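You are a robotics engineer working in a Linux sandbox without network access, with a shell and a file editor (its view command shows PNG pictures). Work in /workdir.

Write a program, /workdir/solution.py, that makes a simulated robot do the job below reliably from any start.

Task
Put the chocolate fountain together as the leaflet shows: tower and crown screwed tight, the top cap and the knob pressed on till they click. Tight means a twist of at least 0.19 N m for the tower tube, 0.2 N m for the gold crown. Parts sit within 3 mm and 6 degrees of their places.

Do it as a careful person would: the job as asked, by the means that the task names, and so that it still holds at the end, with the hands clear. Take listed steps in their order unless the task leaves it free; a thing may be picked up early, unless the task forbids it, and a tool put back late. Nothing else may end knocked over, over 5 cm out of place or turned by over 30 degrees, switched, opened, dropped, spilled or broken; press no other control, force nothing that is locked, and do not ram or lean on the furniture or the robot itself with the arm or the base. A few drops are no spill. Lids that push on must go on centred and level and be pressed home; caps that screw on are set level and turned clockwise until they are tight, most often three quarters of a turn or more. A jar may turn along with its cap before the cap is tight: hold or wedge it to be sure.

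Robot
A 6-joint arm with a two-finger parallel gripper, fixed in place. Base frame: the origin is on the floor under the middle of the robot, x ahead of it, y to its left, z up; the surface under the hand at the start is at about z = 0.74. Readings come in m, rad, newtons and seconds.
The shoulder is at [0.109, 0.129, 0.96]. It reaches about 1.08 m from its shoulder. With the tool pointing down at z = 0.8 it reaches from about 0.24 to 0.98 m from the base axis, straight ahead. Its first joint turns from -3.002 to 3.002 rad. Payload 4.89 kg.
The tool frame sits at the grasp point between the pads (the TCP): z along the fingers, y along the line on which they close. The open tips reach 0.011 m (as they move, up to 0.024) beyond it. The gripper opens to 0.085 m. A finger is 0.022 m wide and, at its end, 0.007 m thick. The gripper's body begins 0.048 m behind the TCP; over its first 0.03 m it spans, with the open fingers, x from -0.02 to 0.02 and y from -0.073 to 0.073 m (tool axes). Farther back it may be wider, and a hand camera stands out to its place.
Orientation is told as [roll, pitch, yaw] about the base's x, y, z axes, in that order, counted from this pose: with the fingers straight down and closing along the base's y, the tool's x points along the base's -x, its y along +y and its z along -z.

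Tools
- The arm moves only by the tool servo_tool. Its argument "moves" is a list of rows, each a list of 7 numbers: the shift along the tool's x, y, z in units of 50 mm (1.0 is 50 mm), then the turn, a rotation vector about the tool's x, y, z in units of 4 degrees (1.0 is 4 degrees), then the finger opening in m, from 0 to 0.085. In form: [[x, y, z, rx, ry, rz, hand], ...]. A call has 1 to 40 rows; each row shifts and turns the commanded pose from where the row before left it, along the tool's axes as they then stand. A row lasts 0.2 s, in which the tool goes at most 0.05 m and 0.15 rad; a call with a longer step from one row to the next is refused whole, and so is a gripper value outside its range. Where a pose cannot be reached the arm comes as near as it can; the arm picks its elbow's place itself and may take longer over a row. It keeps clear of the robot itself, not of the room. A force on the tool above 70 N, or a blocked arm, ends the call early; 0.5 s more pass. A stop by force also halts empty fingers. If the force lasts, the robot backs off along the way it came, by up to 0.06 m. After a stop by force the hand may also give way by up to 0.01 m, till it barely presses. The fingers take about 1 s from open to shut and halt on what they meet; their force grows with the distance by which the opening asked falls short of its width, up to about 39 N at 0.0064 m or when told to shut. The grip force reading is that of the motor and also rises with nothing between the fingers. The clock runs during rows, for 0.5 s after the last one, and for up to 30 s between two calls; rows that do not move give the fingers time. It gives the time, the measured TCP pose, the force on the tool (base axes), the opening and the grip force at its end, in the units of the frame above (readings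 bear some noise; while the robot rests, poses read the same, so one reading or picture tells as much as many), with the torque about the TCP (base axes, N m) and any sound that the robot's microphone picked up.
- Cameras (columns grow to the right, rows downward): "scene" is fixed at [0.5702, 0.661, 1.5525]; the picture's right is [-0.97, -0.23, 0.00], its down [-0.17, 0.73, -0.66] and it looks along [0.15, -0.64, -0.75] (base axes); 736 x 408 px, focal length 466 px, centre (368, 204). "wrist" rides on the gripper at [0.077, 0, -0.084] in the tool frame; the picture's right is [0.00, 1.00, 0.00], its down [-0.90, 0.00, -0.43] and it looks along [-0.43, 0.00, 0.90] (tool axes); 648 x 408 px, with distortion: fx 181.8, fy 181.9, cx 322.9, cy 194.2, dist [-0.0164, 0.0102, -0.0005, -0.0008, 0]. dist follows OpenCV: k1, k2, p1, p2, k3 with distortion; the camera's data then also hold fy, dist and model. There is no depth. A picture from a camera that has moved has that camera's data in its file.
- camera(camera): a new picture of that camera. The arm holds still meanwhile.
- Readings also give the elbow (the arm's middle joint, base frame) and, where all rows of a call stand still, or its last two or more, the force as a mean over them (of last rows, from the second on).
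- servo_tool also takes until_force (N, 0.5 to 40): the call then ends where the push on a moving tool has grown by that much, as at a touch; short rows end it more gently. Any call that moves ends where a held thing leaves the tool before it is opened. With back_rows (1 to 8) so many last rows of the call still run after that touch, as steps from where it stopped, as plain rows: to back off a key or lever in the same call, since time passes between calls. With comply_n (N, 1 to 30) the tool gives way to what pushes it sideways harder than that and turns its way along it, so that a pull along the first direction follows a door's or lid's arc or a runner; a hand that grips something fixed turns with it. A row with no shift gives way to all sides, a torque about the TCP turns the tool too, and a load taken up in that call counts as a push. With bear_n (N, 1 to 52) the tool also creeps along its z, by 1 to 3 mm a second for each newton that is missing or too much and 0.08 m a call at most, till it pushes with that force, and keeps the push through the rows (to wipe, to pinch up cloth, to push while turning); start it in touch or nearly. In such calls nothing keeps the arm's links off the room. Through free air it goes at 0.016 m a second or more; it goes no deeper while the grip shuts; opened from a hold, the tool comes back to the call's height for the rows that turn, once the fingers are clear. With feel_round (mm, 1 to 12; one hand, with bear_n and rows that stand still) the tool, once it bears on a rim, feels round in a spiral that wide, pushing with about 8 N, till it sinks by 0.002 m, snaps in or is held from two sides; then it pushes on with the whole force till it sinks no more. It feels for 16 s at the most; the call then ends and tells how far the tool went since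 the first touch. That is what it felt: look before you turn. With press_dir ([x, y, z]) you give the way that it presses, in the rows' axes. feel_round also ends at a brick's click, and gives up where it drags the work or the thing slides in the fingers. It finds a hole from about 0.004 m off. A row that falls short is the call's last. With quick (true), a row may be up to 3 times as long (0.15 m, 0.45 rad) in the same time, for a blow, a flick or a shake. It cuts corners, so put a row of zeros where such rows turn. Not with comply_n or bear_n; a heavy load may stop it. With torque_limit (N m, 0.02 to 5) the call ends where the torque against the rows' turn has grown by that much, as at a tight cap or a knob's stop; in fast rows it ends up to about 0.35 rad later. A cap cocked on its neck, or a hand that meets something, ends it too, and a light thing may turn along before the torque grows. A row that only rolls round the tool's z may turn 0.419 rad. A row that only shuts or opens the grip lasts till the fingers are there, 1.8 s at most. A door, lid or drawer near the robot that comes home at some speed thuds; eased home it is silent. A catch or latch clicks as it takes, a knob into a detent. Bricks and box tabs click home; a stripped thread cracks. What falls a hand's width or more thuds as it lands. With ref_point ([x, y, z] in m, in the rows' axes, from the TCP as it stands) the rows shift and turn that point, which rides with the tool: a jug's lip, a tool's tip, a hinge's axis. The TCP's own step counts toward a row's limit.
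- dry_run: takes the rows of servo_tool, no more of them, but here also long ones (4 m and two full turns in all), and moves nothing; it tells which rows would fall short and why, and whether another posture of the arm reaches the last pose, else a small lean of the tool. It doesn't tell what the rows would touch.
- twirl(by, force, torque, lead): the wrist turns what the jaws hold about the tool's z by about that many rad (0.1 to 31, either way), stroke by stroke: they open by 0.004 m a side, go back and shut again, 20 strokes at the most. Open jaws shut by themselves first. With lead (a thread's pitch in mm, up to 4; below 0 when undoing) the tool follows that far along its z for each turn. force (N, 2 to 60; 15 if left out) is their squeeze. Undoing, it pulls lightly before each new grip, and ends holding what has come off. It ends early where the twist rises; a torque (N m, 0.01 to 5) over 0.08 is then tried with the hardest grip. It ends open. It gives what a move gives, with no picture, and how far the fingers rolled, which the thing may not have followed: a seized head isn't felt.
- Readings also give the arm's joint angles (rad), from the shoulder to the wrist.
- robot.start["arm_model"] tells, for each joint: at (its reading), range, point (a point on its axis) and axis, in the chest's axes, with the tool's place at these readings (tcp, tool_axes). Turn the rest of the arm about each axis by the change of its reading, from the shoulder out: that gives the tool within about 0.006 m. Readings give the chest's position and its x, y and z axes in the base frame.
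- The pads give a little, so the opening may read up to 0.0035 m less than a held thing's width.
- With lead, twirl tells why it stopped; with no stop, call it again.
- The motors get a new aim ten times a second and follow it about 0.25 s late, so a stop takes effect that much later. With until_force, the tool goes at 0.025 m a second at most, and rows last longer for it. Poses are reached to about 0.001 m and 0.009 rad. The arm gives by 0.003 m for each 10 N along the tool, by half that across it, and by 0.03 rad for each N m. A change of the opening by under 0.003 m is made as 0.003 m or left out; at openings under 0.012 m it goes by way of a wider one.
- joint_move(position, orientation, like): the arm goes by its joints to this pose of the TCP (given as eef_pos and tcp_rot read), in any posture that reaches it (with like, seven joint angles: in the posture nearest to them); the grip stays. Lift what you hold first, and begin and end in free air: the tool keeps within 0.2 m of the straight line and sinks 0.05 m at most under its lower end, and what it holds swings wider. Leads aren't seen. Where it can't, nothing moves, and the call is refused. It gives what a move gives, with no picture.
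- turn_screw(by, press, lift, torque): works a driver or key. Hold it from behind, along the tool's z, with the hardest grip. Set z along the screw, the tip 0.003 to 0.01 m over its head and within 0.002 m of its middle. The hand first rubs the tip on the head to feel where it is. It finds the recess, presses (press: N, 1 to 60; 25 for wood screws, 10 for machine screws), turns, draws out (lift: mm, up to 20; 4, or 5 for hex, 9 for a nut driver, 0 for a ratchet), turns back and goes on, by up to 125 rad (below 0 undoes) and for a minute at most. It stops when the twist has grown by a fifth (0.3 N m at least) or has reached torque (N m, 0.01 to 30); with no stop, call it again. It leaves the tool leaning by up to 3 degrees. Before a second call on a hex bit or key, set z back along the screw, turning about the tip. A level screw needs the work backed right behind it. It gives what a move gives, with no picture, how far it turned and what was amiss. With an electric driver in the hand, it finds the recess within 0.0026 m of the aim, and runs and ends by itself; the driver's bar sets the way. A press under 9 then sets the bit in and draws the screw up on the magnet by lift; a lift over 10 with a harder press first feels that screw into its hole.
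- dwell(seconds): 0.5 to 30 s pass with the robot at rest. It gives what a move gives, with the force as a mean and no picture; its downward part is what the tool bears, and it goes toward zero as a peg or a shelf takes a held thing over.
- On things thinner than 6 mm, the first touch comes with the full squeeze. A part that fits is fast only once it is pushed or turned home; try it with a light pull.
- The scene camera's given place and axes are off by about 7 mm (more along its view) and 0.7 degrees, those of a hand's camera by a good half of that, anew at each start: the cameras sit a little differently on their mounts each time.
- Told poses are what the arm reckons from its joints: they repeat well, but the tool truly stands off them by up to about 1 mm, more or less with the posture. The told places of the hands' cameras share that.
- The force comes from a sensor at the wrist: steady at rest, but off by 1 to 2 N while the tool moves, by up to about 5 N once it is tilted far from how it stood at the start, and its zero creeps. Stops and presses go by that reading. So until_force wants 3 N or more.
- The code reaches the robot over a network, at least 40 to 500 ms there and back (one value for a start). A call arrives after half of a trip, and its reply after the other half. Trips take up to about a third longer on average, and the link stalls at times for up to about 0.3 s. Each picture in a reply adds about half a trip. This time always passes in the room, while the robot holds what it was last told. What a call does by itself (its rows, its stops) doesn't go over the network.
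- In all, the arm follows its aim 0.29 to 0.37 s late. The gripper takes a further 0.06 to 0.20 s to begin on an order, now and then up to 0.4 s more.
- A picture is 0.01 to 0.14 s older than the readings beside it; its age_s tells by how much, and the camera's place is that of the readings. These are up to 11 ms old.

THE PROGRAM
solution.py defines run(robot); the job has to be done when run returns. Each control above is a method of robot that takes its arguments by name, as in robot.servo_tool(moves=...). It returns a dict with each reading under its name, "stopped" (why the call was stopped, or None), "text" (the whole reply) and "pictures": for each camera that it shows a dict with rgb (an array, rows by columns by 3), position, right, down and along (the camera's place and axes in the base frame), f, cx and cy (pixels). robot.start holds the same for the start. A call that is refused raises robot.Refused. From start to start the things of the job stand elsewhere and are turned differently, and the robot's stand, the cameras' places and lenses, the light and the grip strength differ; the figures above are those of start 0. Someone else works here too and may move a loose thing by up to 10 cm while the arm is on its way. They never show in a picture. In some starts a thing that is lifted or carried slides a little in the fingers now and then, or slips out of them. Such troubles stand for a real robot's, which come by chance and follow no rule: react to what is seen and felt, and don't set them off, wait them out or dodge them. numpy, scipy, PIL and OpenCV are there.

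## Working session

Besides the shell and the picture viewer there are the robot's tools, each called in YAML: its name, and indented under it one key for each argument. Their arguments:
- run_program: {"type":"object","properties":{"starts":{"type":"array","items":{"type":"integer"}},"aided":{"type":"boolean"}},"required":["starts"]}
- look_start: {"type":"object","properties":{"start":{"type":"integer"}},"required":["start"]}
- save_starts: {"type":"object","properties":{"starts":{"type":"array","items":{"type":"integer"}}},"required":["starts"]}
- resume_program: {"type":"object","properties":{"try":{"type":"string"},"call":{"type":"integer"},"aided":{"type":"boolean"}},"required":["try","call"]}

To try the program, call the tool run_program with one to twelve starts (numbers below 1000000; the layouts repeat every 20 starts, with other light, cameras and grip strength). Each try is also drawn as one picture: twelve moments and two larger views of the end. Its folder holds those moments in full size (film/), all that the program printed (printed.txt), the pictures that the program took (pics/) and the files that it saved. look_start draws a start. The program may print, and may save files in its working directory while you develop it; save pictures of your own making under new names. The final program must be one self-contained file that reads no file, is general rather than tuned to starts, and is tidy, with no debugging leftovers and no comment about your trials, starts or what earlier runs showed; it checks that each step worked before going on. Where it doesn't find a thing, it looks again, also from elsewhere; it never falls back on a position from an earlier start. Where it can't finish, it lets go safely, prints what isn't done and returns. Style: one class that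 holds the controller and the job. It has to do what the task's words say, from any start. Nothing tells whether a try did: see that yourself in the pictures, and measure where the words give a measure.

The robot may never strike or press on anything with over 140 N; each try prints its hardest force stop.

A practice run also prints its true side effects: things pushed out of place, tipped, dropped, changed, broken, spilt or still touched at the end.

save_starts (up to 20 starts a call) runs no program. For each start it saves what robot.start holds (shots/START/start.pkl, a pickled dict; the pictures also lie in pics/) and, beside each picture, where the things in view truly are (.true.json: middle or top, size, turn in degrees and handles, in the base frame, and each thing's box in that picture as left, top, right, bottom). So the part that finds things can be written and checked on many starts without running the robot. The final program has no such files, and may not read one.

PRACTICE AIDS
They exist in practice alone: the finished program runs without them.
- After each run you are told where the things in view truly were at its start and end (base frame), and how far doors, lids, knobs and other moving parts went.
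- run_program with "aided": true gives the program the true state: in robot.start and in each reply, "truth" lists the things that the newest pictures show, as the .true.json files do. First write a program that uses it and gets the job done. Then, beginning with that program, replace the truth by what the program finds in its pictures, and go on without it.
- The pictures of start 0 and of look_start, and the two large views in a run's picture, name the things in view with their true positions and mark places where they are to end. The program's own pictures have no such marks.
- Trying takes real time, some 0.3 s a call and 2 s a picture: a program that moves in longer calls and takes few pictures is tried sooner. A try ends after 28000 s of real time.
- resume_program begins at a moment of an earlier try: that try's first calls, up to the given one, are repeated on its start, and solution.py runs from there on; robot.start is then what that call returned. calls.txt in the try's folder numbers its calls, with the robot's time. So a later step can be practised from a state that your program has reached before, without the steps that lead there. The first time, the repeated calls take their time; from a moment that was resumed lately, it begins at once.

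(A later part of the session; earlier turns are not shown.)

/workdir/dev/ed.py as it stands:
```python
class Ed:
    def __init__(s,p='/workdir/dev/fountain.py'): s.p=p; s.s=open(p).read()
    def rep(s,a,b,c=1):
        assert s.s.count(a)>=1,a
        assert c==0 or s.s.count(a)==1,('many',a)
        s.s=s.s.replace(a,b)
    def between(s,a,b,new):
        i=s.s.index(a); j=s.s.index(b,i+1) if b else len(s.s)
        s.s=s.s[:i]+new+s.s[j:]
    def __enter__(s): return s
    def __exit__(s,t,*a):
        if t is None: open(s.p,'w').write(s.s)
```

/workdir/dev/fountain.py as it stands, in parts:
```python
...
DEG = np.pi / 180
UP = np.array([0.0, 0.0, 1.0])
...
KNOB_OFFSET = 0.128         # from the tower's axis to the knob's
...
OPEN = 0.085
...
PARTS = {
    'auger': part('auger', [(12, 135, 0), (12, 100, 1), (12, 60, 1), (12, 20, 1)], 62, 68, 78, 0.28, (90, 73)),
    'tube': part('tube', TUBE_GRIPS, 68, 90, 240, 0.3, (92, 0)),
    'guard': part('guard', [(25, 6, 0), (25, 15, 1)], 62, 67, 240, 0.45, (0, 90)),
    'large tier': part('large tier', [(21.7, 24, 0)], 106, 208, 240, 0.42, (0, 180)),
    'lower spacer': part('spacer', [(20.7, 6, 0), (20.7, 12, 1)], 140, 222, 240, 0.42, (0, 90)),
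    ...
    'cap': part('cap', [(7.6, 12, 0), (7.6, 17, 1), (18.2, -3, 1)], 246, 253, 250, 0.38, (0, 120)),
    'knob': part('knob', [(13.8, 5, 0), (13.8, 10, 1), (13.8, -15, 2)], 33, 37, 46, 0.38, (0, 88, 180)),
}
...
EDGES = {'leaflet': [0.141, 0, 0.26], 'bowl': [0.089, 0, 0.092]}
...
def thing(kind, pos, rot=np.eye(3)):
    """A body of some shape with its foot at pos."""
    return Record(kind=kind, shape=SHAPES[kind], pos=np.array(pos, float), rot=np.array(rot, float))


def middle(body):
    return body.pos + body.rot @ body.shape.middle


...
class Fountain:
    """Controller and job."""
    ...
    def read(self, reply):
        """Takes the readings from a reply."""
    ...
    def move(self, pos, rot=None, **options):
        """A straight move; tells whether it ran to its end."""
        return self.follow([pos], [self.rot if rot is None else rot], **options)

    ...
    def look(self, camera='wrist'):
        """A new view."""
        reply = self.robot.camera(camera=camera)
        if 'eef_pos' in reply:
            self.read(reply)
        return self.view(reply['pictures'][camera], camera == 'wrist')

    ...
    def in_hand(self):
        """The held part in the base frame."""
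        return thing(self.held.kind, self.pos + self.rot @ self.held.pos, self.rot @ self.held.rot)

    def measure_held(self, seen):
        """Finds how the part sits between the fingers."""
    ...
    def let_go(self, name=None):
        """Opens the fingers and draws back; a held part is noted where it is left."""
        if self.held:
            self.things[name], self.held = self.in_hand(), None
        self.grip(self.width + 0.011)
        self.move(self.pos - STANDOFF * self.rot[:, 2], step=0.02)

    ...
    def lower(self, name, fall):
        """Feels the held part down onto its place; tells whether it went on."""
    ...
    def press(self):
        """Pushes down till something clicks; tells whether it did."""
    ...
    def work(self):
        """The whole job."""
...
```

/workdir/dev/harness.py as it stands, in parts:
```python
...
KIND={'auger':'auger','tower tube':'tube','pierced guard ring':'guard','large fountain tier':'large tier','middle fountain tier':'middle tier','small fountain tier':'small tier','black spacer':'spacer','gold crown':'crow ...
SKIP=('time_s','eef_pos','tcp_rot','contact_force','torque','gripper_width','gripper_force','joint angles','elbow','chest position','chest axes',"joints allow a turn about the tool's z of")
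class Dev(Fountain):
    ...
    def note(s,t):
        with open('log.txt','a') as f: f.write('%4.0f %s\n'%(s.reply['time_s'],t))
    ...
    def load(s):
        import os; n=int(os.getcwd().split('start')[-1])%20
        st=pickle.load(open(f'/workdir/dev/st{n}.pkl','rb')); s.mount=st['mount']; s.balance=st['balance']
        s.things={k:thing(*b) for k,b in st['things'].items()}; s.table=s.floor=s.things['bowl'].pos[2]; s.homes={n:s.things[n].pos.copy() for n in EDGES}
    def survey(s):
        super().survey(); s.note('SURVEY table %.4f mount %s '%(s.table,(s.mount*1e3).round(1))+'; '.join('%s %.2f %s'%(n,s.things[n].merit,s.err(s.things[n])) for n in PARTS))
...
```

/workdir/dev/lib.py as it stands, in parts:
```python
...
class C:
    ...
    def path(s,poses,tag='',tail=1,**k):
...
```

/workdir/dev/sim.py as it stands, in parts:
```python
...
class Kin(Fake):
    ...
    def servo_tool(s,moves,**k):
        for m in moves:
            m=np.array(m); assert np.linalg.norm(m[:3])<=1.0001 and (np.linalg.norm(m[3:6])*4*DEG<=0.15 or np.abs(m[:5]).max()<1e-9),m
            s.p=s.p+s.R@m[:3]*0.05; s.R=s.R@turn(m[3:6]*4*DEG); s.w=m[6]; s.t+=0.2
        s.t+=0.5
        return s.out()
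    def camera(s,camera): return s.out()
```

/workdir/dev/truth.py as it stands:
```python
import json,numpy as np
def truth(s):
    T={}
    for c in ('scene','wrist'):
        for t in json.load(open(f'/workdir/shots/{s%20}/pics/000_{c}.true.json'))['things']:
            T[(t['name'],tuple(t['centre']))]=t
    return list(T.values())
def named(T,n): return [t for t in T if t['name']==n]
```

View /workdir/runs/040_start107/film.png

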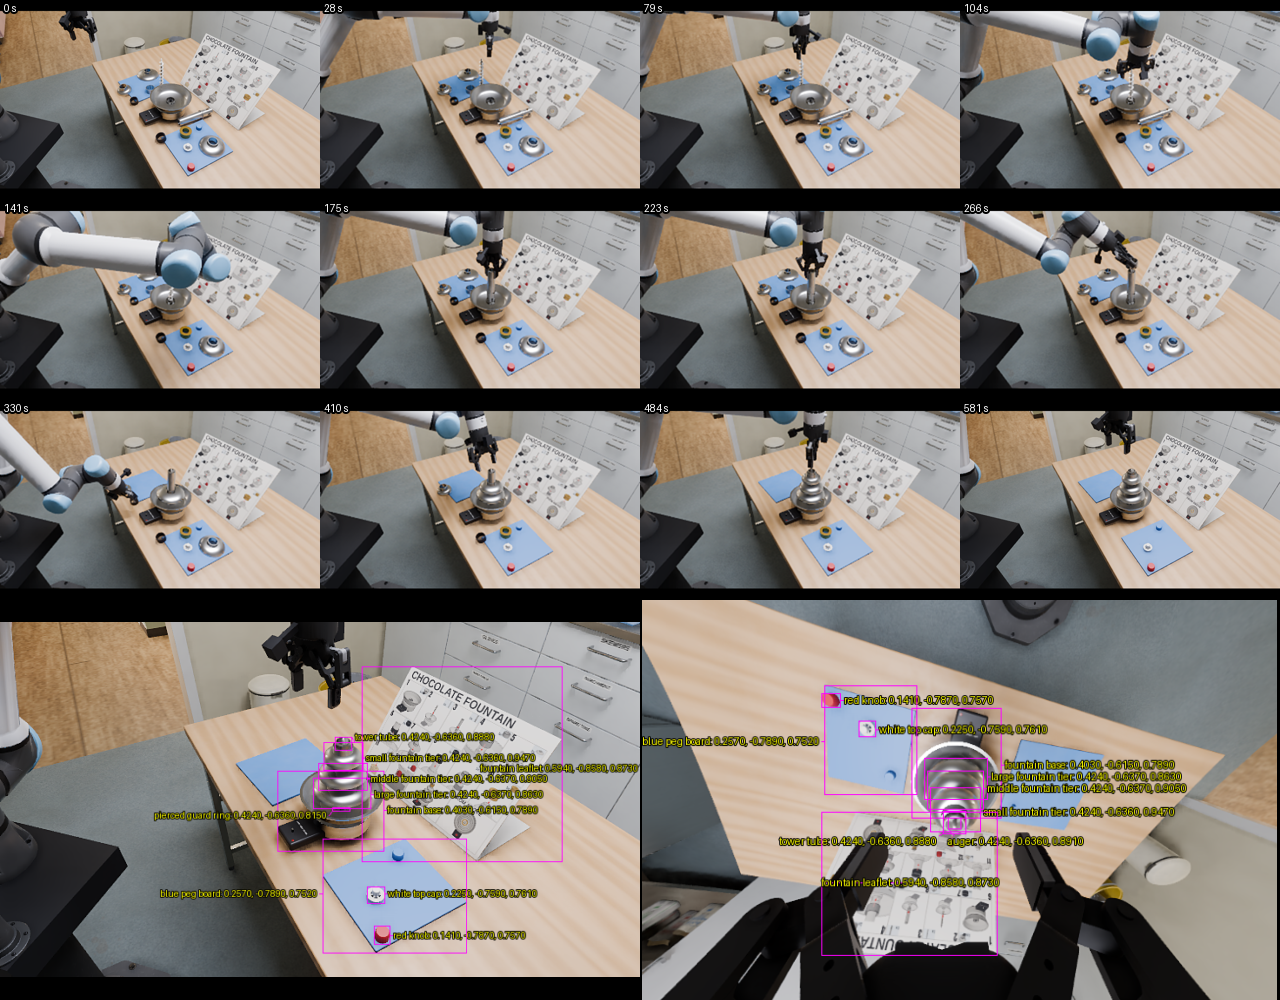

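```bash
cd /workdir && cat > /tmp/t51.py <<'E'
import sys; sys.path.insert(0,'/workdir/dev')
from off import *
for d in sorted(glob.glob('/workdir/runs/0[24][08]_*')):
    fs=[f for f in sorted(glob.glob(d+'/v*.pkl'))[-8:]]
    Ds=[pickle.load(open(f,'rb')) for f in fs]
    c=[(f,D) for f,D in zip(fs,Ds) if D['tag']=='carry knob']; e=[D for D in Ds if D['tag']=='confirm knob' and D['truth']]
    if not c or not e: continue
    f,D=c[0]; T=[t for E_ in e for t in E_['truth'] if t['name']=='red knob']
    if not T: continue
    k,p,R=D['things']['control box']; seat=D['things']['bowl'][1]+R@[-KNOB_OFFSET,0,0]
    log=open(d+'/log.txt').read(); n=log.count('knob short')
    kept=[l for l in log.split('\n') if 'kept' in l][-1]
    Th=[t for t in D['truth'] if t['name']=='red knob']
    print(d[-12:],f[-7:-4],'seat err',((seat-T[-1]['centre'])[:2]*1e3).round(1),'in box frame',(((seat-T[-1]['centre'])@R)[:2]*1e3).round(1),'pokes',n,kept[14:38], [l for l in log.split('\n') if ' pin ' in l][-1][5:])
E
python3 /tmp/t51.py
```

```text
/028_start45 072 seat err [0.2 0.8] in box frame [-0.4  0.7] pokes 0  err [ 0.3 -0.   0.4] ti pin 0.51 [-0.5 -0.1 -0.9]
/028_start50 072 seat err [0.8 0.7] in box frame [ 1.1 -0.1] pokes 0  err [0.6 0.6 0.6] tilt  pin 0.56 [ 0.2 -1.  -1.7]
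/028_start52 071 seat err [-0.4  0. ] in box frame [-0.4  0. ] pokes 0  err [-0.1  0.7  0.5] ti pin 0.54 [ 0.2  0.7 -1.1]
/028_start53 069 seat err [-0.  0.] in box frame [-0. -0.] pokes 0  err [-0.4 -0.6  0.3] ti pin 0.57 [-0.2  0.5 -2. ]
/028_start54 079 seat err [-0.4 -0.6] in box frame [ 0.1 -0.7] pokes 0  err [-0.2  0.3  0. ] ti pin 0.61 [ 0.3 -0.4 -1.7]
/028_start55 069 seat err [ 0.  -0.1] in box frame [ 0.1 -0. ] pokes 0  err [ 0.4 -0.   0.8] ti pin 0.54 [-0.2 -0.7 -2.2]
/028_start56 074 seat err [ 0.  -0.5] in box frame [ 0.  -0.5] pokes 0  err [-0.2  0.6  1.1] ti pin 0.38 [-0.2 -1.4 -1.6]
/028_start57 072 seat err [-0.7  0.1] in box frame [-0.6 -0.5] pokes 0  err [-0.3 -0.2  0.4] ti pin 0.56 [ 0.2 -0.5 -1.7]
/028_start58 069 seat err [0.4 0.4] in box frame [-0.   0.6] pokes 0  err [-0.  -0.1 -0. ] ti pin 0.54 [ 0.5  0.6 -2.5]
040_start100 069 seat err [0.  0.2] in box frame [0.  0.2] pokes 0  err [0.  0.4 0.5] tilt  pin 0.48 [-0.5 -0.6 -1.1]
040_start101 073 seat err [-0.4 -0.5] in box frame [ 0.  -0.7] pokes 20  err [ 0.5 -1.1  0.8] ti pin 0.61 [ 0.1  0.3 -2.2]
040_start102 077 seat err [-0.1 -0.8] in box frame [-0.1 -0.8] pokes 0  err [-0.3  1.   0.9] ti pin 0.48 [ 0.3 -0.3 -0.8]
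040_start103 069 seat err [0.6 0.1] in box frame [0.6 0.1] pokes 5  err [ 0.8 -0.9  0.4] ti pin 0.60 [-0.   2.3 -2.3]
040_start104 072 seat err [-0.3  0.2] in box frame [-0.3 -0. ] pokes 3  err [0.5 0.2 1.6] tilt  pin 0.44 [-0.2  0.4 -1.9]
040_start106 069 seat err [-0.2  1.1] in box frame [-0.2  1.1] pokes 0  err [0.6 1.1 0.5] tilt  pin 0.62 [ 0.2 -1.1 -1. ]
040_start108 069 seat err [-0.8 -0.3] in box frame [-0.3 -0.8] pokes 0  err [-0.5  0.2 -0.1] ti pin 0.52 [ 0.7 -0.6 -1.4]
040_start109 074 seat err [-0.7  0.6] in box frame [-0.9 -0.1] pokes 0  err [-0.4  0.5  1.2] ti pin 0.55 [ 0.3  1.5 -1.6]
040_start110 069 seat err [ 0.1 -0. ] in box frame [ 0.  -0.1] pokes 0  err [-0.2 -0.5  0.1] ti pin 0.67 [ 0.5  0.1 -2.4]
```

```bash
cd /workdir && awk '$2>648 && $2<672' runs/040_start101/calls.txt; grep -A22 "knob short 3.5" runs/040_start101/log.txt | cut -c1-200; cat > solution.py <<'E'
import sys; sys.path.insert(0,'/workdir/dev')
from harness import *
def run(robot):
    F=Dev(robot); D=pickle.load(open('/workdir/runs/040_start101/v073.pkl','rb')); F.opening=0.0
    print(F.pos,F.force,F.width)
    down=(-UP@F.rot).tolist()
    F.move(F.pos+0.002*UP); print(F.pos,F.force)
    r=robot.servo_tool(moves=[[0,0,0,0,0,0,0.0]]*3,bear_n=10,feel_round=4,press_dir=down); F.read(r)
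    print([l for l in r['text'].split('\n') if l.split(':')[0] not in SKIP],F.pos,F.force,r['time_s'])
E
```

```text
325 649.7 s servo_tool
326 654.1 s servo_tool
327 654.4 s camera
328 655.7 s servo_tool
329 656.8 s servo_tool
330 657.9 s servo_tool
331 660.0 s servo_tool
332 661.1 s servo_tool
333 662.2 s servo_tool
334 663.6 s servo_tool
335 664.7 s servo_tool
336 665.9 s servo_tool
337 667.2 s servo_tool
338 668.3 s servo_tool
339 669.5 s servo_tool
340 671.0 s servo_tool
 727 knob short 3.5 poke [ 2.8 -1.6]
 733 > carry knob p[0.2954, -0.5801, 0.7954] F[-6.1, 6.1, 22.0] w0.0267 ['heard: snap']
 740 confirm 0.75 at 1, high 0.51 at 4
```

resume_program:
  try: "040_start101"
  call: 331
  aided: true

```text
start 101: the program ran to its end; ended at 669 s after 2 calls; force stops 0; side effects: fo knob is still touched; picture: runs/041_start101/film.png
truly, at the start (base frame, m): fountain base middle [0.37, -0.643, 0.789], turned -131.0 degrees; auger middle [0.55, -0.589, 0.837], turned -139.0 degrees; pierced guard ring middle [0.506, -0.547, 0.761], turned -68.0 degrees; large fountain tier middle [0.726, -0.502, 0.762], turned -55.0 degrees; black spacer middle [0.578, -0.437, 0.759], turned -70.0 degrees; middle fountain tier middle [0.228, -0.887, 0.765], turned -135.0 degrees; black spacer middle [0.212, -0.688, 0.758], turned 49.0 degrees; small fountain tier middle [0.551, -0.334, 0.762], turned -167.0 degrees; tower tube middle [0.308, -0.823, 0.834], turned -135.0 degrees; gold crown middle [0.258, -0.772, 0.761], turned -135.0 degrees; white top cap middle [0.167, -0.819, 0.761], turned 149.0 degrees; red knob middle [0.09, -0.863, 0.749], turned 136.0 degrees
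truly, at the end (base frame, m): fountain base middle [0.37, -0.643, 0.789], turned -131.0 degrees; auger middle [0.392, -0.662, 0.891], turned -131.0 degrees; pierced guard ring middle [0.393, -0.663, 0.815], turned -78.0 degrees; large fountain tier middle [0.392, -0.662, 0.863], turned -84.0 degrees; middle fountain tier middle [0.392, -0.662, 0.905], turned -126.0 degrees; small fountain tier middle [0.392, -0.663, 0.947], turned 165.0 degrees; tower tube middle [0.392, -0.662, 0.888], turned -124.0 degrees; gold crown middle [0.392, -0.662, 0.977], turned 45.0 degrees; white top cap middle [0.392, -0.662, 0.997], turned 166.0 degrees; red knob middle [0.296, -0.578, 0.781], turned -174.0 degrees; blue peg board middle [0.222, -0.824, 0.752], turned -135.0 degrees; blue tier board middle [0.568, -0.495, 0.751], turned -139.0 degrees; fountain leaflet middle [0.612, -0.841, 0.873], turned -129.0 degrees
[ 0.2947 -0.5779  0.8093] [-0.3 -0.2 -1.4] 0.0267
[ 0.2934 -0.5782  0.8111] [-0.3  0.2 -1.8]
['mean force: [0.33, 0.51, 6.03]', 'the tool went since the first touch: [0.0011, 0.0015, 0.0002]', 'stopped in row 3: it sank and bears again, or is held from two sides; the commanded pose is now the measured one'] [ 0.2956 -0.5767  0.8025] [ 0.1  0.2 -0.4] 668.2
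```

```bash
cd /workdir && PYTHONPATH=dev python3 - <<'E'
from ed import Ed
with Ed() as e:
    e.rep("33, 37, 46, 0.38","33, 39, 46, 0.38")
with Ed('/workdir/dev/harness.py') as e:
    e.rep("    def survey(s):","""    def restore(s,f):
        D=pickle.load(open('/workdir/runs/'+f+'.pkl','rb')); s.mount=D['mount']; s.balance=D['balance']; s.done=D['done']; s.table=s.floor=D['table']
        s.things={k:thing(*b) for k,b in D['things'].items()}; s.homes={n:s.things[n].pos.copy() for n in EDGES}
        for k in PARTS:
            if k in s.things: s.things[k].merit=0.5
        s.held=D['held'] and thing(*D['held']); s.opening=0.0 if s.held else min(s.width,OPEN); s.n=200
    def survey(s):""")
E
cat > solution.py <<'E'
import sys; sys.path.insert(0,'/workdir/dev')
from harness import *
def run(robot):
    F=Dev(robot); F.restore('040_start101/v073'); F.measure_held(F.look())
    print(F.lower('knob',0),F.press(),F.force); F.let_go('knob'); print(open('log.txt').read())
E
```

```text
(no output)
```

resume_program:
  try: "040_start101"
  call: 327
  aided: true

```text
start 101: the program ran to its end; ended at 664 s after 6 calls; force stops 0; side effects: none; picture: runs/042_start101/film.png
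truly, at the start (base frame, m): fountain base middle [0.37, -0.643, 0.789], turned -131.0 degrees; auger middle [0.55, -0.589, 0.837], turned -139.0 degrees; pierced guard ring middle [0.506, -0.547, 0.761], turned -68.0 degrees; large fountain tier middle [0.726, -0.502, 0.762], turned -55.0 degrees; black spacer middle [0.578, -0.437, 0.759], turned -70.0 degrees; middle fountain tier middle [0.228, -0.887, 0.765], turned -135.0 degrees; black spacer middle [0.212, -0.688, 0.758], turned 49.0 degrees; small fountain tier middle [0.551, -0.334, 0.762], turned -167.0 degrees; tower tube middle [0.308, -0.823, 0.834], turned -135.0 degrees; gold crown middle [0.258, -0.772, 0.761], turned -135.0 degrees; white top cap middle [0.167, -0.819, 0.761], turned 149.0 degrees; red knob middle [0.09, -0.863, 0.749], turned 136.0 degrees
truly, at the end (base frame, m): fountain base middle [0.37, -0.643, 0.789], turned -131.0 degrees; large fountain tier middle [0.393, -0.663, 0.863], turned -83.0 degrees; middle fountain tier middle [0.392, -0.662, 0.905], turned -125.0 degrees; small fountain tier middle [0.392, -0.663, 0.947], turned 165.0 degrees; gold crown middle [0.392, -0.663, 0.977], turned 45.0 degrees; white top cap middle [0.392, -0.663, 0.997], turned 167.0 degrees; red knob middle [0.295, -0.579, 0.78], turned -174.0 degrees; blue peg board middle [0.222, -0.824, 0.752], turned -135.0 degrees; blue tier board middle [0.568, -0.495, 0.751], turned -139.0 degrees; fountain leaflet middle [0.612, -0.841, 0.873], turned -129.0 degrees
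True True [ 0.5 -0.1 -0.2]
 654 kept 0.51 err [ 0.4 -1.1  0.6] tilt 0.2/1 slid 0.50 x0.98 err [ 0.4 -1.   0.7] tilt 0.3/1
 657 knob short 4.2 poke [0. 0.]
 661 > survey p[0.2946, -0.5785, 0.7996] F[0.5, -0.1, -0.2] w0.0267 ['heard: snap', 'stopped in row 8: the force on the tool changed by as much as was asked; the commanded pose now lies on the ro']
```

```bash
cd /workdir && cat > dev/dropper.py <<'E'
import os
from harness import *
class Dropper(Dev):
    """practice only: lets go of parts on the way"""
    drops={n:1 for n in PARTS}; span=(0.05,1.0)
    def __init__(s,robot):
        super().__init__(robot); s.rng=np.random.default_rng(int(os.getcwd().split('start')[-1])); s.left=dict(s.drops); s.cut=None
    def put_on(s,name,plan):
        if s.left.get(name,0)>0: s.left[name]-=1; s.cut=s.rng.uniform(*s.span)
        return super().put_on(name,plan)
    def send(s,rows,**o):
        if s.cut is None or not s.held or len(rows)<3: return super().send(rows,**o)
        k=int(s.cut*len(rows)); s.cut=None; rows=rows[:k+1]
        op=np.zeros(len(rows)); op[-2:]=min(s.width+0.012,OPEN)
        s.read(s.robot.servo_tool(moves=np.c_[rows[:,:3]/0.05,rows[:,3:]/(4*DEG),op].tolist())); raise Slipped
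    def lose(s,name):
        s.at=((middle(s.in_hand())-s.things['bowl'].pos)@s.things['control box'].rot*1e3).round(); kind=s.held.kind
        Fountain.lose(s,name); s.robot.dwell(seconds=2)
        T=[t for c in ('scene','wrist') for t in s.robot.camera(camera=c).get('truth',[]) if KIND.get(t['name'])==kind]
        rel=lambda t:((np.array(t['centre'])-s.things['bowl'].pos)@s.things['control box'].rot*1e3).round()
        s.note('DROP %s at %s -> %s'%(name,s.at,sorted({'%s t%d'%(rel(t),t['tilt']) for t in T})))
    def assemble(s,name):
        t=s.reply['time_s']
        try: super().assemble(name); s.note('RESULT %s ok %.0f'%(name,s.reply['time_s']-t))
        except Unfinished as e: s.note('RESULT %s FAIL %s'%(name,e)); raise
def run(robot):
    F=Dropper(robot)
    try: F.work()
    except Exception: F.note(traceback.format_exc()); print(traceback.format_exc()[-400:])
    print('done',len(F.done),'t',F.reply['time_s'])
E
cat > dev/drops.py <<'E'
import sys,glob,re
for d in sorted(sum((glob.glob('/workdir/runs/'+p+'*') for p in sys.argv[1:]),[])):
    print('==',d.split('/')[-1]); cur=''
    for l in open(d+'/log.txt'):
        t=l[5:].strip()
        if t.startswith('DROP'): cur+=re.sub(r"[.']",'',re.sub(r'\s+',' ',t[5:])).replace('[ ','[')+' '
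        elif t.startswith('RESULT'):
            if cur or 'FAIL' in t: print(' ',cur+t.split(' ok ')[-1] if ' ok ' in t else cur+t[7:])
            cur=''
        elif 'inspect' in t and cur: cur+='i' if float(t.split('trust ')[1].split()[0])>=1 else '.'
        elif t.startswith(('NOT','PARK','TRAVEL','FOLLOW','TOW')): cur+={'NOT PI':'n','NOT PU':'U','NOT CO':'C'}.get(t[:6],t[0])
        elif t.startswith('picked') and cur: cur+='p'
        elif 'Traceback' in l or 'leant' in l: print(l[:200])
E
cat > solution.py <<'E'
import sys; sys.path.insert(0,'/workdir/dev')
from dropper import run
E
```

```text
(no output)
```

run_program:
  starts: [120,121,122,123,124,125,126,127]
  aided: true

```text
start 120: the program ran to its end; ended at 491 s after 219 calls; force stops 0; side effects: none; picture: runs/043_start120/film.png
truly, at the start (base frame, m): fountain base middle [0.774, -0.048, 0.789], turned -90.0 degrees; auger middle [0.85, 0.145, 0.837], turned -86.0 degrees; pierced guard ring middle [0.778, 0.14, 0.761], turned -86.0 degrees; large fountain tier middle [0.852, 0.307, 0.764], turned -27.0 degrees; black spacer middle [0.704, 0.125, 0.759], turned -111.0 degrees; middle fountain tier middle [0.853, -0.378, 0.764], turned 61.0 degrees; black spacer middle [0.689, -0.178, 0.757], turned 92.0 degrees; small fountain tier middle [0.711, 0.251, 0.765], turned -86.0 degrees; tower tube middle [0.902, -0.195, 0.765], turned 56.0 degrees; gold crown middle [0.778, -0.214, 0.761], turned -90.0 degrees; white top cap middle [0.743, -0.334, 0.761], turned -4.0 degrees; red knob middle [0.716, -0.403, 0.749], turned -166.0 degrees; blue tier board middle [0.785, 0.216, 0.751], turned -86.0 degrees
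truly, at the end (base frame, m): fountain base middle [0.774, -0.048, 0.789], turned -90.0 degrees; auger middle [0.804, -0.048, 0.891], turned -91.0 degrees; pierced guard ring middle [0.803, -0.047, 0.815], turned 59.0 degrees; large fountain tier middle [0.827, 0.187, 0.768], turned -21.0 degrees; black spacer middle [0.794, 0.149, 0.759], turned -92.0 degrees; middle fountain tier middle [0.853, -0.378, 0.764], turned 61.0 degrees; black spacer middle [0.689, -0.178, 0.757], turned 92.0 degrees; small fountain tier middle [0.711, 0.251, 0.765], turned -86.0 degrees; tower tube middle [0.803, -0.048, 0.888], turned 137.0 degrees; gold crown middle [0.778, -0.214, 0.761], turned -90.0 degrees; white top cap middle [0.743, -0.334, 0.761], turned -4.0 degrees; red knob middle [0.716, -0.403, 0.749], turned -166.0 degrees; blue peg board middle [0.79, -0.276, 0.752], turned -90.0 degrees; fountain leaflet middle [1.086, -0.033, 0.873], turned -92.0 degrees
Stopped: the large tier is out of reach. Not put on: large tier, lower spacer, middle tier, upper spacer, small tier, crown, cap, knob.
done 3 t 490.3

start 121: the program ran to its end; ended at 1347 s after 704 calls; force stops 0; side effects: none; picture: runs/043_start121/film.png
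truly, at the start (base frame, m): fountain base middle [0.37, -0.643, 0.789], turned -131.0 degrees; auger middle [0.55, -0.589, 0.837], turned -139.0 degrees; pierced guard ring middle [0.506, -0.547, 0.761], turned -68.0 degrees; large fountain tier middle [0.726, -0.502, 0.762], turned -55.0 degrees; black spacer middle [0.578, -0.437, 0.759], turned -70.0 degrees; middle fountain tier middle [0.228, -0.887, 0.765], turned -135.0 degrees; black spacer middle [0.212, -0.688, 0.758], turned 49.0 degrees; small fountain tier middle [0.551, -0.334, 0.762], turned -167.0 degrees; tower tube middle [0.308, -0.823, 0.834], turned -135.0 degrees; gold crown middle [0.258, -0.772, 0.761], turned -135.0 degrees; white top cap middle [0.167, -0.819, 0.761], turned 149.0 degrees; red knob middle [0.09, -0.863, 0.749], turned 136.0 degrees; blue tier board middle [0.568, -0.495, 0.751], turned -139.0 degrees
truly, at the end (base frame, m): fountain base middle [0.324, -0.537, 0.789], turned -158.0 degrees; auger middle [0.231, -0.61, 0.752], turned -140.0 degrees; large fountain tier middle [0.335, -0.565, 0.863], turned -74.0 degrees; black spacer middle [0.578, -0.437, 0.759], turned -70.0 degrees; middle fountain tier middle [0.224, -0.889, 0.765], turned -136.0 degrees; black spacer middle [0.162, -0.782, 0.768], turned 88.0 degrees; small fountain tier middle [0.551, -0.334, 0.762], turned -167.0 degrees; tower tube middle [0.335, -0.565, 0.888], turned -14.0 degrees; gold crown middle [0.258, -0.772, 0.761], turned -135.0 degrees; white top cap middle [0.167, -0.822, 0.761], turned 148.0 degrees; red knob middle [0.09, -0.863, 0.749], turned 136.0 degrees
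Stopped: the lower spacer would not go on. Not put on: lower spacer, middle tier, upper spacer, small tier, crown, cap, knob.
The bowl is not back in its place.
done 4 t 1346.7

start 122: the program ran to its end; ended at 748 s after 346 calls; force stops 0; side effects: none; picture: runs/043_start122/film.png
truly, at the start (base frame, m): fountain base middle [0.75, -0.256, 0.789], turned -87.0 degrees; auger middle [0.86, -0.056, 0.837], turned -77.0 degrees; pierced guard ring middle [0.79, -0.072, 0.761], turned -77.0 degrees; large fountain tier middle [0.839, 0.102, 0.764], turned 29.0 degrees; black spacer middle [0.686, -0.063, 0.759], turned -160.0 degrees; middle fountain tier middle [0.843, -0.507, 0.765], turned -91.0 degrees; black spacer middle [0.682, -0.406, 0.758], turned 177.0 degrees; small fountain tier middle [0.685, 0.064, 0.765], turned 151.0 degrees; tower tube middle [0.899, -0.378, 0.765], turned 89.0 degrees; gold crown middle [0.785, -0.404, 0.761], turned -91.0 degrees; white top cap middle [0.736, -0.47, 0.761], turned -91.0 degrees; red knob middle [0.744, -0.598, 0.749], turned -179.0 degrees
truly, at the end (base frame, m): fountain base middle [0.75, -0.256, 0.789], turned -87.0 degrees; auger middle [0.78, -0.254, 0.891], turned -85.0 degrees; large fountain tier middle [0.78, -0.255, 0.863], turned 9.0 degrees; black spacer middle [0.761, -0.192, 0.825], turned -128.0 degrees; middle fountain tier middle [0.843, -0.507, 0.765], turned -91.0 degrees; black spacer middle [0.682, -0.406, 0.758], turned 177.0 degrees; small fountain tier middle [0.685, 0.064, 0.765], turned 151.0 degrees; tower tube middle [0.78, -0.254, 0.888], turned 83.0 degrees; gold crown middle [0.785, -0.404, 0.761], turned -91.0 degrees; white top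 cap middle [0.736, -0.47, 0.761], turned -91.0 degrees; red knob middle [0.744, -0.598, 0.749], turned -179.0 degrees; blue tier board middle [0.785, 0.004, 0.751], turned -77.0 degrees
Stopped: the lower spacer would not go on. Not put on: lower spacer, middle tier, upper spacer, small tier, crown, cap, knob.
done 4 t 747.6

start 123: the program ran to its end; ended at 896 s after 500 calls; force stops 0; side effects: fo crown on the floor; fo middle was dropped, not set down; fo crown was dropped, not set down; fo small was dropped, not set down; picture: runs/043_start123/film.png
truly, at the start (base frame, m): fountain base middle [0.722, -0.205, 0.789], turned -95.0 degrees; auger middle [0.792, -0.031, 0.837], turned -83.0 degrees; pierced guard ring middle [0.721, -0.04, 0.761], turned -83.0 degrees; large fountain tier middle [0.788, 0.098, 0.765], turned 109.0 degrees; black spacer middle [0.859, -0.05, 0.756], turned 14.0 degrees; middle fountain tier middle [0.788, -0.466, 0.765], turned -90.0 degrees; black spacer middle [0.859, -0.365, 0.757], turned 170.0 degrees; small fountain tier middle [0.631, 0.067, 0.765], turned 152.0 degrees; tower tube middle [0.8, -0.364, 0.834], turned -90.0 degrees; gold crown middle [0.728, -0.364, 0.761], turned -90.0 degrees; white top cap middle [0.657, -0.439, 0.761], turned -78.0 degrees; red knob middle [0.75, -0.554, 0.749], turned -56.0 degrees
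truly, at the end (base frame, m): fountain base middle [0.722, -0.205, 0.789], turned -95.0 degrees; auger middle [0.751, -0.207, 0.891], turned -6.0 degrees; large fountain tier middle [0.752, -0.207, 0.863], turned 102.0 degrees; middle fountain tier middle [0.752, -0.206, 0.905], turned -100.0 degrees; small fountain tier middle [0.752, -0.207, 0.947], turned 118.0 degrees; tower tube middle [0.751, -0.207, 0.888], turned -77.0 degrees; white top cap middle [0.657, -0.439, 0.761], turned -78.0 degrees; red knob middle [0.762, -0.608, 0.749], turned 74.0 degrees; fountain leaflet middle [1.005, -0.251, 0.873], turned -87.0 degrees; blue peg board middle [0.74, -0.426, 0.752], turned -90.0 degrees; blue tier board middle [0.724, 0.036, 0.751], turned -83.0 degrees
Stopped: the crown was not found. Not put on: crown, cap, knob.
done 8 t 896.0

start 124: the program ran to its end; ended at 941 s after 503 calls; force stops 0; side effects: fo guard on the floor; picture: runs/043_start124/film.png
truly, at the start (base frame, m): fountain base middle [0.331, -0.678, 0.789], turned -133.0 degrees; auger middle [0.529, -0.614, 0.837], turned -132.0 degrees; pierced guard ring middle [0.452, -0.562, 0.761], turned -48.0 degrees; large fountain tier middle [0.653, -0.501, 0.763], turned -104.0 degrees; black spacer middle [0.409, -0.497, 0.759], turned -13.0 degrees; middle fountain tier middle [0.146, -0.983, 0.763], turned -77.0 degrees; black spacer middle [0.154, -0.731, 0.758], turned -109.0 degrees; small fountain tier middle [0.49, -0.393, 0.765], turned 164.0 degrees; tower tube middle [0.318, -0.911, 0.763], turned -69.0 degrees; gold crown middle [0.042, -0.832, 0.758], turned -136.0 degrees; white top cap middle [0.197, -0.869, 0.761], turned 123.0 degrees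; red knob middle [0.108, -0.808, 0.757], turned -124.0 degrees
truly, at the end (base frame, m): fountain base middle [0.331, -0.678, 0.789], turned -133.0 degrees; auger middle [0.314, -0.686, 0.835], turned -63.0 degrees; large fountain tier middle [0.653, -0.501, 0.763], turned -104.0 degrees; black spacer middle [0.409, -0.497, 0.759], turned -13.0 degrees; middle fountain tier middle [0.146, -0.983, 0.763], turned -77.0 degrees; black spacer middle [0.154, -0.731, 0.758], turned -109.0 degrees; small fountain tier middle [0.49, -0.393, 0.765], turned 164.0 degrees; tower tube middle [0.353, -0.698, 0.888], turned 172.0 degrees; gold crown middle [0.042, -0.832, 0.758], turned -136.0 degrees; white top cap middle [0.197, -0.869, 0.761], turned 123.0 degrees; red knob middle [0.108, -0.808, 0.757], turned -124.0 degrees; fountain leaflet middle [0.545, -0.91, 0.873], turned -137.0 degrees
Stopped: the guard was not found. Not put on: guard, large tier, lower spacer, middle tier, upper spacer, small tier, crown, cap, knob.
done 2 t 940.4

start 125: the program ran to its end; ended at 685 s after 368 calls; force stops 0; side effects: none; picture: runs/043_start125/film.png
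truly, at the start (base frame, m): fountain base middle [0.474, -0.615, 0.789], turned -135.0 degrees; auger middle [0.661, -0.563, 0.837], turned -137.0 degrees; pierced guard ring middle [0.612, -0.51, 0.761], turned -137.0 degrees; large fountain tier middle [0.787, -0.432, 0.765], turned -50.0 degrees; black spacer middle [0.51, -0.44, 0.756], turned -84.0 degrees; middle fountain tier middle [0.338, -0.899, 0.764], turned 129.0 degrees; black spacer middle [0.314, -0.646, 0.756], turned 19.0 degrees; small fountain tier middle [0.639, -0.349, 0.765], turned 104.0 degrees; tower tube middle [0.415, -0.788, 0.834], turned -135.0 degrees; gold crown middle [0.364, -0.737, 0.761], turned -135.0 degrees; white top cap middle [0.176, -0.796, 0.757], turned 152.0 degrees; red knob middle [0.258, -0.796, 0.757], turned -168.0 degrees
truly, at the end (base frame, m): fountain base middle [0.474, -0.615, 0.789], turned -135.0 degrees; auger middle [0.495, -0.636, 0.891], turned -131.0 degrees; large fountain tier middle [0.495, -0.636, 0.863], turned -73.0 degrees; black spacer middle [0.496, -0.636, 0.891], turned -30.0 degrees; middle fountain tier middle [0.41, -0.731, 0.766], turned 123.0 degrees; black spacer middle [0.313, -0.646, 0.756], turned 18.0 degrees; small fountain tier middle [0.639, -0.349, 0.765], turned 104.0 degrees; tower tube middle [0.495, -0.636, 0.888], turned -56.0 degrees; gold crown middle [0.348, -0.74, 0.761], turned -138.0 degrees; white top cap middle [0.176, -0.796, 0.757], turned 152.0 degrees; red knob middle [0.257, -0.796, 0.757], turned -168.0 degrees; blue peg board middle [0.328, -0.789, 0.752], turned -135.0 degrees; fountain leaflet middle [0.663, -0.845, 0.873], turned -134.0 degrees
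Stopped: the middle tier is out of reach. Not put on: middle tier, upper spacer, small tier, crown, cap, knob.
done 5 t 684.8

start 126: the program ran to its end; ended at 1134 s after 490 calls; force stops 0; side effects: fo tower on the floor; picture: runs/043_start126/film.png
truly, at the start (base frame, m): fountain base middle [0.77, -0.1, 0.789], turned -90.0 degrees; auger middle [0.85, 0.061, 0.837], turned -90.0 degrees; pierced guard ring middle [0.778, 0.061, 0.761], turned -90.0 degrees; large fountain tier middle [0.865, 0.193, 0.765], turned 45.0 degrees; black spacer middle [0.922, 0.036, 0.756], turned -95.0 degrees; middle fountain tier middle [0.807, -0.425, 0.765], turned -92.0 degrees; black spacer middle [0.9, -0.246, 0.756], turned -117.0 degrees; small fountain tier middle [0.703, 0.18, 0.765], turned 37.0 degrees; tower tube middle [0.687, -0.269, 0.767], turned -113.0 degrees; gold crown middle [0.785, -0.248, 0.761], turned 86.0 degrees; white top cap middle [0.718, -0.338, 0.761], turned -91.0 degrees; red knob middle [0.687, -0.412, 0.757], turned -64.0 degrees
truly, at the end (base frame, m): fountain base middle [0.77, -0.1, 0.789], turned -90.0 degrees; auger middle [0.8, -0.1, 0.891], turned -90.0 degrees; pierced guard ring middle [0.778, 0.061, 0.761], turned -90.0 degrees; large fountain tier middle [0.865, 0.193, 0.765], turned 45.0 degrees; black spacer middle [0.923, 0.036, 0.756], turned -94.0 degrees; middle fountain tier middle [0.807, -0.425, 0.765], turned -92.0 degrees; black spacer middle [0.9, -0.246, 0.756], turned -117.0 degrees; small fountain tier middle [0.703, 0.18, 0.765], turned 37.0 degrees; gold crown middle [0.785, -0.248, 0.761], turned 86.0 degrees; white top cap middle [0.718, -0.338, 0.761], turned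 -91.0 degrees; red knob middle [0.687, -0.412, 0.757], turned -64.0 degrees; fountain leaflet middle [1.079, -0.093, 0.873], turned -89.0 degrees
Stopped: the tube would not go on. Not put on: tube, guard, large tier, lower spacer, middle tier, upper spacer, small tier, crown, cap, knob.
done 1 t 1133.6

start 127: the program ran to its end; ended at 1124 s after 559 calls; force stops 0; side effects: none; picture: runs/043_start127/film.png
truly, at the start (base frame, m): fountain base middle [0.403, -0.615, 0.789], turned -135.0 degrees; auger middle [0.591, -0.544, 0.837], turned -130.0 degrees; pierced guard ring middle [0.536, -0.498, 0.761], turned -130.0 degrees; large fountain tier middle [0.681, -0.433, 0.765], turned 38.0 degrees; black spacer middle [0.429, -0.446, 0.756], turned -140.0 degrees; middle fountain tier middle [0.263, -0.851, 0.765], turned -135.0 degrees; black spacer middle [0.242, -0.642, 0.756], turned 140.0 degrees; small fountain tier middle [0.501, -0.357, 0.764], turned -12.0 degrees; tower tube middle [0.403, -0.761, 0.76], turned 40.0 degrees; gold crown middle [0.293, -0.737, 0.761], turned -135.0 degrees; white top cap middle [0.225, -0.759, 0.761], turned -12.0 degrees; red knob middle [0.141, -0.787, 0.757], turned 70.0 degrees
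truly, at the end (base frame, m): fountain base middle [0.401, -0.616, 0.789], turned -135.0 degrees; auger middle [0.423, -0.637, 0.891], turned 45.0 degrees; pierced guard ring middle [0.422, -0.637, 0.815], turned -141.0 degrees; large fountain tier middle [0.495, -0.655, 0.849], turned 143.0 degrees; black spacer middle [0.423, -0.636, 0.871], turned 135.0 degrees; middle fountain tier middle [0.263, -0.851, 0.765], turned -135.0 degrees; black spacer middle [0.242, -0.642, 0.756], turned 140.0 degrees; small fountain tier middle [0.501, -0.357, 0.764], turned -12.0 degrees; tower tube middle [0.423, -0.637, 0.888], turned -66.0 degrees; gold crown middle [0.291, -0.734, 0.761], turned -135.0 degrees; white top cap middle [0.225, -0.759, 0.761], turned -12.0 degrees; red knob middle [0.141, -0.787, 0.757], turned 70.0 degrees; blue tier board middle [0.593, -0.448, 0.751], turned -130.0 degrees
Stopped: the lower spacer would not go on. Not put on: lower spacer, middle tier, upper spacer, small tier, crown, cap, knob.
done 4 t 1123.1
```

```bash
cd /workdir && python3 dev/drops.py 043
```

```text
== 043_start120
  auger at [5 9 191] -> [[18 -31 93] t75] ipCiCiCiCi151
  tube at [79 -141 146] -> [[93 -143 25] t96] ip153
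  guard at [-24 157 183] -> [[-37 116 12] t180] .ip89
  large tier at [-1 116 305] -> [[23 236 27] t171] .ilarge tier FAIL the large tier is out of reach
== 043_start121
  auger at [33 53 221] -> [[52 93 88] t0] .....ipCi285
  tube at [24 -130 230] -> [[32 -145 93] t0] ipTF.in.....ip505
  guard at [-26 6 300] -> [[-33 30 80] t15] ip78
  large tier at [-5 163 274] -> [[13 173 22] t5] ip70
  lower spacer at [-47 -56 252] -> [[-19 -240 27] t90, [-134 288 18] t0] ..iFTFTFn.iFTFn..iFTFnininininlower spacer FAIL the lower spacer would not go on
== 043_start122
  auger at [7 9 191] -> [[23 -31 93] t74] .ip122
  n.iptube at [171 -139 167] -> [[188 -132 19] t92] ip176
  guard at [36 102 202] -> [[58 81 12] t0] ip88
  large tier at [74 256 164] -> [[85 300 24] t0] .ip79
  lower spacer at [-8 37 287] -> [[-108 -145 17] t22, [-14 64 84] t129] .i.ininininin.ininlower spacer FAIL the lower spacer would not go on
== 043_start123
  auger at [16 56 215] -> [[-28 -9 94] t76] ....inip190
  tube at [49 -142 183] -> [[60 -153 94] t0] ip135
  guard at [-50 168 170] -> [[-45 164 21] t0] ip71
  large tier at [37 238 144] -> [[26 268 25] t0] ip65
  lower spacer at [90 130 132] -> [[87 125 11] t0] ip68
  middle tier at [-10 -36 289] -> [[-114 -159 23] t6] .ip68
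  upper spacer at [0 -1 266] -> [[-1 0 193] t0] ...ip103
  small tier at [-82 189 177] -> [[-96 210 25] t0] ip62
  crown at [1 -1 306] -> [[28 -1062 -716] t81] .crown FAIL the crown was not found
== 043_start124
  auger at [18 32 201] -> [[6 -28 93] t76] .ip169
  tube at [65 -44 385] -> [[165 -158 19] t92] ...ip208
  guard at [-0 -0 268] -> [[-394 -115 -728] t0] .......n.......n.......nin.......guard FAIL the guard was not found
== 043_start125
  auger at [7 8 192] -> [[24 39 151] t0] ...inip210
  tube at [4 -85 303] -> [[18 -214 28] t92] .ip147
  guard at [-22 169 231] -> [[0 199 21] t0] ip70
  large tier at [61 278 147] -> [[62 322 25] t0] .ip64
  lower spacer at [-99 122 112] -> [[-121 -136 16] t17, [66 90 21] t90] ..ip101
  middle tier at [5 -64 300] -> [[7 -128 26] t163] .inimiddle tier FAIL the middle tier is out of reach
== 043_start126
  auger at [49 155 159] -> [[122 81 15] t93] .ipPip186
  tube at [-7 2 353] -> [[-376 -301 -721] t92] .......n..in.......n.i............n.......nintube FAIL the tube would not go on
== 043_start127
  auger at [53 157 179] -> [[148 132 12] t90] .ipCi153
  tube at [1 -186 123] -> [[19 -182 45] t76] ip177
  guard at [-9 130 197] -> [[-7 143 21] t0] ip86
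  large tier at [8 13 277] -> [[40 76 115] t170] ...ininin......CiC.....353
  lower spacer at [-87 93 180] -> [[-125 -133 16] t15, [-66 108 21] t90] ipC.......nin.ininininlower spacer FAIL the lower spacer would not go on
```

```bash
cd /workdir && sed -n '3,75p' runs/043_start121/log.txt | cut -c1-190; echo ======; sed -n '3,60p' runs/043_start124/log.txt | cut -c1-190
```

```text
  75 AUGER v15 inspect S0.53 trust 1.90 err [ 0.1 -0.9 -0.2] tilt 0.3/0
  80 standoff 0.46 of 0.53
  92 picked lean 0 w 0.0229 fall 0 c0.1 slack 0
  94 > carry auger p[0.4511, -0.6437, 1.032] F[-0.5, -1.1, -0.3] w0.0343 ['heard: thud']
  97 DROP auger at [ 33.  53. 221.] -> ['[52. 93. 88.] t0']
 104 AUGER v18 inspect S0.17 trust 0.62 err [-41.1 -24.3  12.1] tilt 66.6/0
 121 AUGER v20 inspect S0.18 trust 0.62 err [-30.5 -23.2  88.2] tilt 73.6/90
 128 AUGER v22 inspect S0.17 trust 0.59 err [-111.2  -22.9   78.1] tilt 100.0/90
 176 AUGER v32 inspect S0.20 trust 0.72 err [-245.1 -132.4   14.6] tilt 86.4/90
 183 AUGER v34 inspect S0.14 trust 0.52 err [-29.8   4.7  90.7] tilt 96.0/90
 244 AUGER v45 inspect S0.37 trust 1.33 err [-3.8  8.7 -0.6] tilt 89.5/90
 253 standoff 0.46 of 0.37
 263 picked lean -82 w 0.0229 fall 0 c20.3 slack 0
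 273 kept 0.39 err [-0.2  0.3 -7.9] tilt 1.0/1 slid 0.37 x0.95 err [ 0.7 -0.6 -6.8] tilt 3.5/1
 273 bowl 0.72 n 68 moved [ 0.1  0.3 -0.3]
 279 auger short 5.2 poke [0. 0.]
 282 key 7 short 5.2
 286 key -7 short 5.0
 290 key -14 short 5.1
 293 key -21 short 4.6
 297 key -28 short 4.1
 300 key -35 short 3.7
 304 key -42 short -2.6
 310 confirm 0.10 at -2, high 0.24 at 12
 310 NOT CONFIRMED
 317 AUGER v50 inspect S0.43 trust 1.54 err [ 0.3  0.3 -7.6] tilt 0.2/0
 323 confirm 0.17 at -2, high 0.26 at 13
 323 RESULT auger ok 285
 329 TUBE v53 inspect S0.72 trust 2.27 err [ 0.3 -0.2  0.3] tilt 0.1/0
 335 standoff 0.69 of 0.72
 346 picked lean 15 w 0.0337 fall 0 c0.1 slack 0
 350 DROP tube at [  24. -130.  230.] -> ['[  32. -145.   93.] t0']
 359 TUBE v56 inspect S0.64 trust 1.51 err [-0.1 -0.1  1.4] tilt 0.6/0
 365 standoff 0.59 of 0.64
 376 picked lean 0 w 0.0341 fall 0 c0.1 slack 0
 380 kept 0.33 err [ 0.4 -0.9 24.5] tilt 1.2/0 slid 0.38 x0.80 err [ 0.3 -0.8 19.3] tilt 5.6/0
 380 bowl 0.89 n 164 moved [-0.5 -0.1  0.5]
 391 tube short 24.1 poke [0. 0.]
 394 tube short 23.9 poke [1.6 0. ]
 398 tube short 24.0 poke [0.8 1.4]
 401 tube short 24.2 poke [-0.8  1.4]
 404 tube short 24.0 poke [-1.6  0. ]
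 408 tube short 23.7 poke [-0.8 -1.4]
 411 tube short 23.8 poke [ 0.8 -1.4]
 414 tube short 23.5 poke [3.2 0. ]
 418 tube short 23.4 poke [2.8 1.6]
 421 tube short 23.4 poke [1.6 2.8]
 425 tube short 23.2 poke [0.  3.2]
 428 tube short 23.1 poke [-1.6  2.8]
 432 tube short 23.2 poke [-2.8  1.6]
 435 tube short 22.9 poke [-3.2  0. ]
 439 tube short 22.8 poke [-2.8 -1.6]
 442 tube short 23.2 poke [-1.6 -2.8]
 445 tube short 23.2 poke [-0.  -3.2]
 449 tube short 22.8 poke [ 1.6 -2.8]
 452 tube short 22.7 poke [ 2.8 -1.6]
 456 tube short 22.9 poke [4.8 0. ]
 459 tube short 22.8 poke [4.4 1.8]
 462 tube short 22.6 poke [3.4 3.4]
 466 tube short 23.2 poke [1.8 4.4]
 469 tube short 22.9 poke [0.  4.8]
 473 tube short 23.0 poke [-1.8  4.4]
 476 tube short 22.9 poke [-3.4  3.4]
 479 tube short 22.9 poke [-4.4  1.8]
 483 tube short 22.8 poke [-4.8  0. ]
 486 tube short 22.5 poke [-4.4 -1.8]
 490 tube short 22.7 poke [-3.4 -3.4]
 493 tube short 22.9 poke [-1.8 -4.4]
 497 tube short 22.9 poke [-0.  -4.8]
 500 tube short 22.8 poke [ 1.8 -4.4]
 503 tube short 22.4 poke [ 3.4 -3.4]
 507 tube short 22.3 poke [ 4.4 -1.8]
 511 kept 0.33 err [ 0.9 -0.4 22.5] tilt 2.3/1 slid 0.38 x0.89 err [ 0.5 -1.4 18.4] tilt 4.4/1
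======
  77 AUGER v15 inspect S0.55 trust 1.97 err [0.7 1.  0.4] tilt 0.2/0
  82 standoff 0.49 of 0.55
  90 picked lean 0 w 0.0232 fall 0 c0.1 slack 0
  93 > carry auger p[0.3882, -0.6873, 1.0126] F[-0.4, 0.1, -0.3] w0.0348 ['heard: thud']
  96 DROP auger at [ 18.  32. 201.] -> ['[  6. -28.  93.] t76']
 104 AUGER v18 inspect S0.25 trust 0.90 err [ 40.2  13.6 -11. ] tilt 75.1/76
 122 AUGER v20 inspect S0.47 trust 1.67 err [ 1.7  0.7 -0.2] tilt 76.1/76
 128 standoff 0.25 of 0.47
 140 picked lean 45 w 0.0236 fall 0 c6.6 slack 0
 143 kept 0.58 err [ 0.6  1.4 -1. ] tilt 0.6/1 slid 0.68 x0.98 err [-0.4  0.3 -1. ] tilt 2.4/1
 143 bowl 0.84 n 130 moved [-0.   0.3  0.3]
 149 auger short 14.5 poke [0. 0.]
 152 auger short 14.4 poke [1.6 0. ]
 156 auger short 14.4 poke [0.8 1.4]
 159 auger short 14.3 poke [-0.8  1.4]
 163 auger short 14.3 poke [-1.6  0. ]
 166 auger short 8.7 poke [-0.8 -1.4]
 170 key 7 short 8.7
 174 key 14 short 8.5
 177 key 21 short 8.8
 181 key 28 short 8.5
 185 key 35 short 8.9
 188 key 42 short 8.6
 192 key 49 short 8.5
 197 key -7 short 8.6
 201 key -14 short 8.5
 204 key -21 short -3.3
 209 confirm -0.02 at -1, high -0.02 at 14
 209 RESULT auger ok 169
 215 TUBE v25 inspect S0.58 trust 1.92 err [0.4 0.5 0.8] tilt 85.1/86
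 221 standoff 0.69 of 0.58
 232 picked lean 52 w 0.0328 fall 0 c1.6 slack 0
 236 > carry tube p[0.3604, -0.7705, 1.2017] F[-0.3, -0.1, -0.4] w0.0452 ['heard: thud']
 239 > carry tube p[0.3605, -0.7707, 1.2016] F[-0.7, 0.3, -0.5] w0.0852 ['mean force: [-0.66, 0.34, -0.34]', 'heard: thud']
 239 DROP tube at [ 65. -44. 385.] -> ['[ 165. -158.   19.] t92']
 246 TUBE v28 inspect S0.19 trust 0.65 err [ -5.3 171.2  56.1] tilt 92.2/92
 256 TUBE v30 inspect S0.20 trust 0.67 err [-104.2  159.2  -19. ] tilt 87.1/92
 264 TUBE v32 inspect S0.26 trust 0.74 err [-53.7 122.7  69.5] tilt 6.9/92
 302 TUBE v42 inspect S0.61 trust 2.04 err [0.6 0.7 0.2] tilt 91.8/92
 313 standoff 0.58 of 0.61
 323 picked lean -68 w 0.0332 fall 0 c5.9 slack 0
 327 kept 0.63 err [0.3 0.9 0.7] tilt 0.7/0 slid 0.70 x0.98 err [ 1.1 -0.   0.7] tilt 0.4/0
 327 bowl 0.67 n 65 moved [-0.7 -0.1 -0.2]
 339 tube short 2.3 poke [0. 0.]
 412 twists [0.18 0.18 0.2  0.26 0.28]
 415 screwed True by 5.6
 416 confirm 0.60 at 0, high 0.43 at 4
 416 RESULT tube ok 208
 423 GUARD v47 inspect S0.78 trust 1.73 err [0.5 0.8 0.9] tilt 0.3/0
 431 standoff 0.76 of 0.78
 442 picked lean -45 w 0.0508 fall 0 c1.7 slack 0
 446 > carry guard p[0.3486, -0.6916, 1.0246] F[-0.2, 0.7, -2.0] w0.0628 ['heard: thud']
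 448 > carry guard p[0.3486, -0.6916, 1.0245] F[-0.2, 0.5, -2.2] w0.0852 ['mean force: [-0.36, 0.72, -2.01]', 'heard: thud, thud']
 448 DROP guard at [ -0.  -0. 268.] -> ['[-394. -115. -728.] t0']
 460 GUARD v50 inspect S0.33 trust 0.73 ?
 466 GUARD v52 inspect S0.32 trust 0.40 ?
 471 GUARD v54 inspect S0.38 trust 0.53 ?
 500 GUARD v64 inspect S0.26 trust 0.42 ?
```

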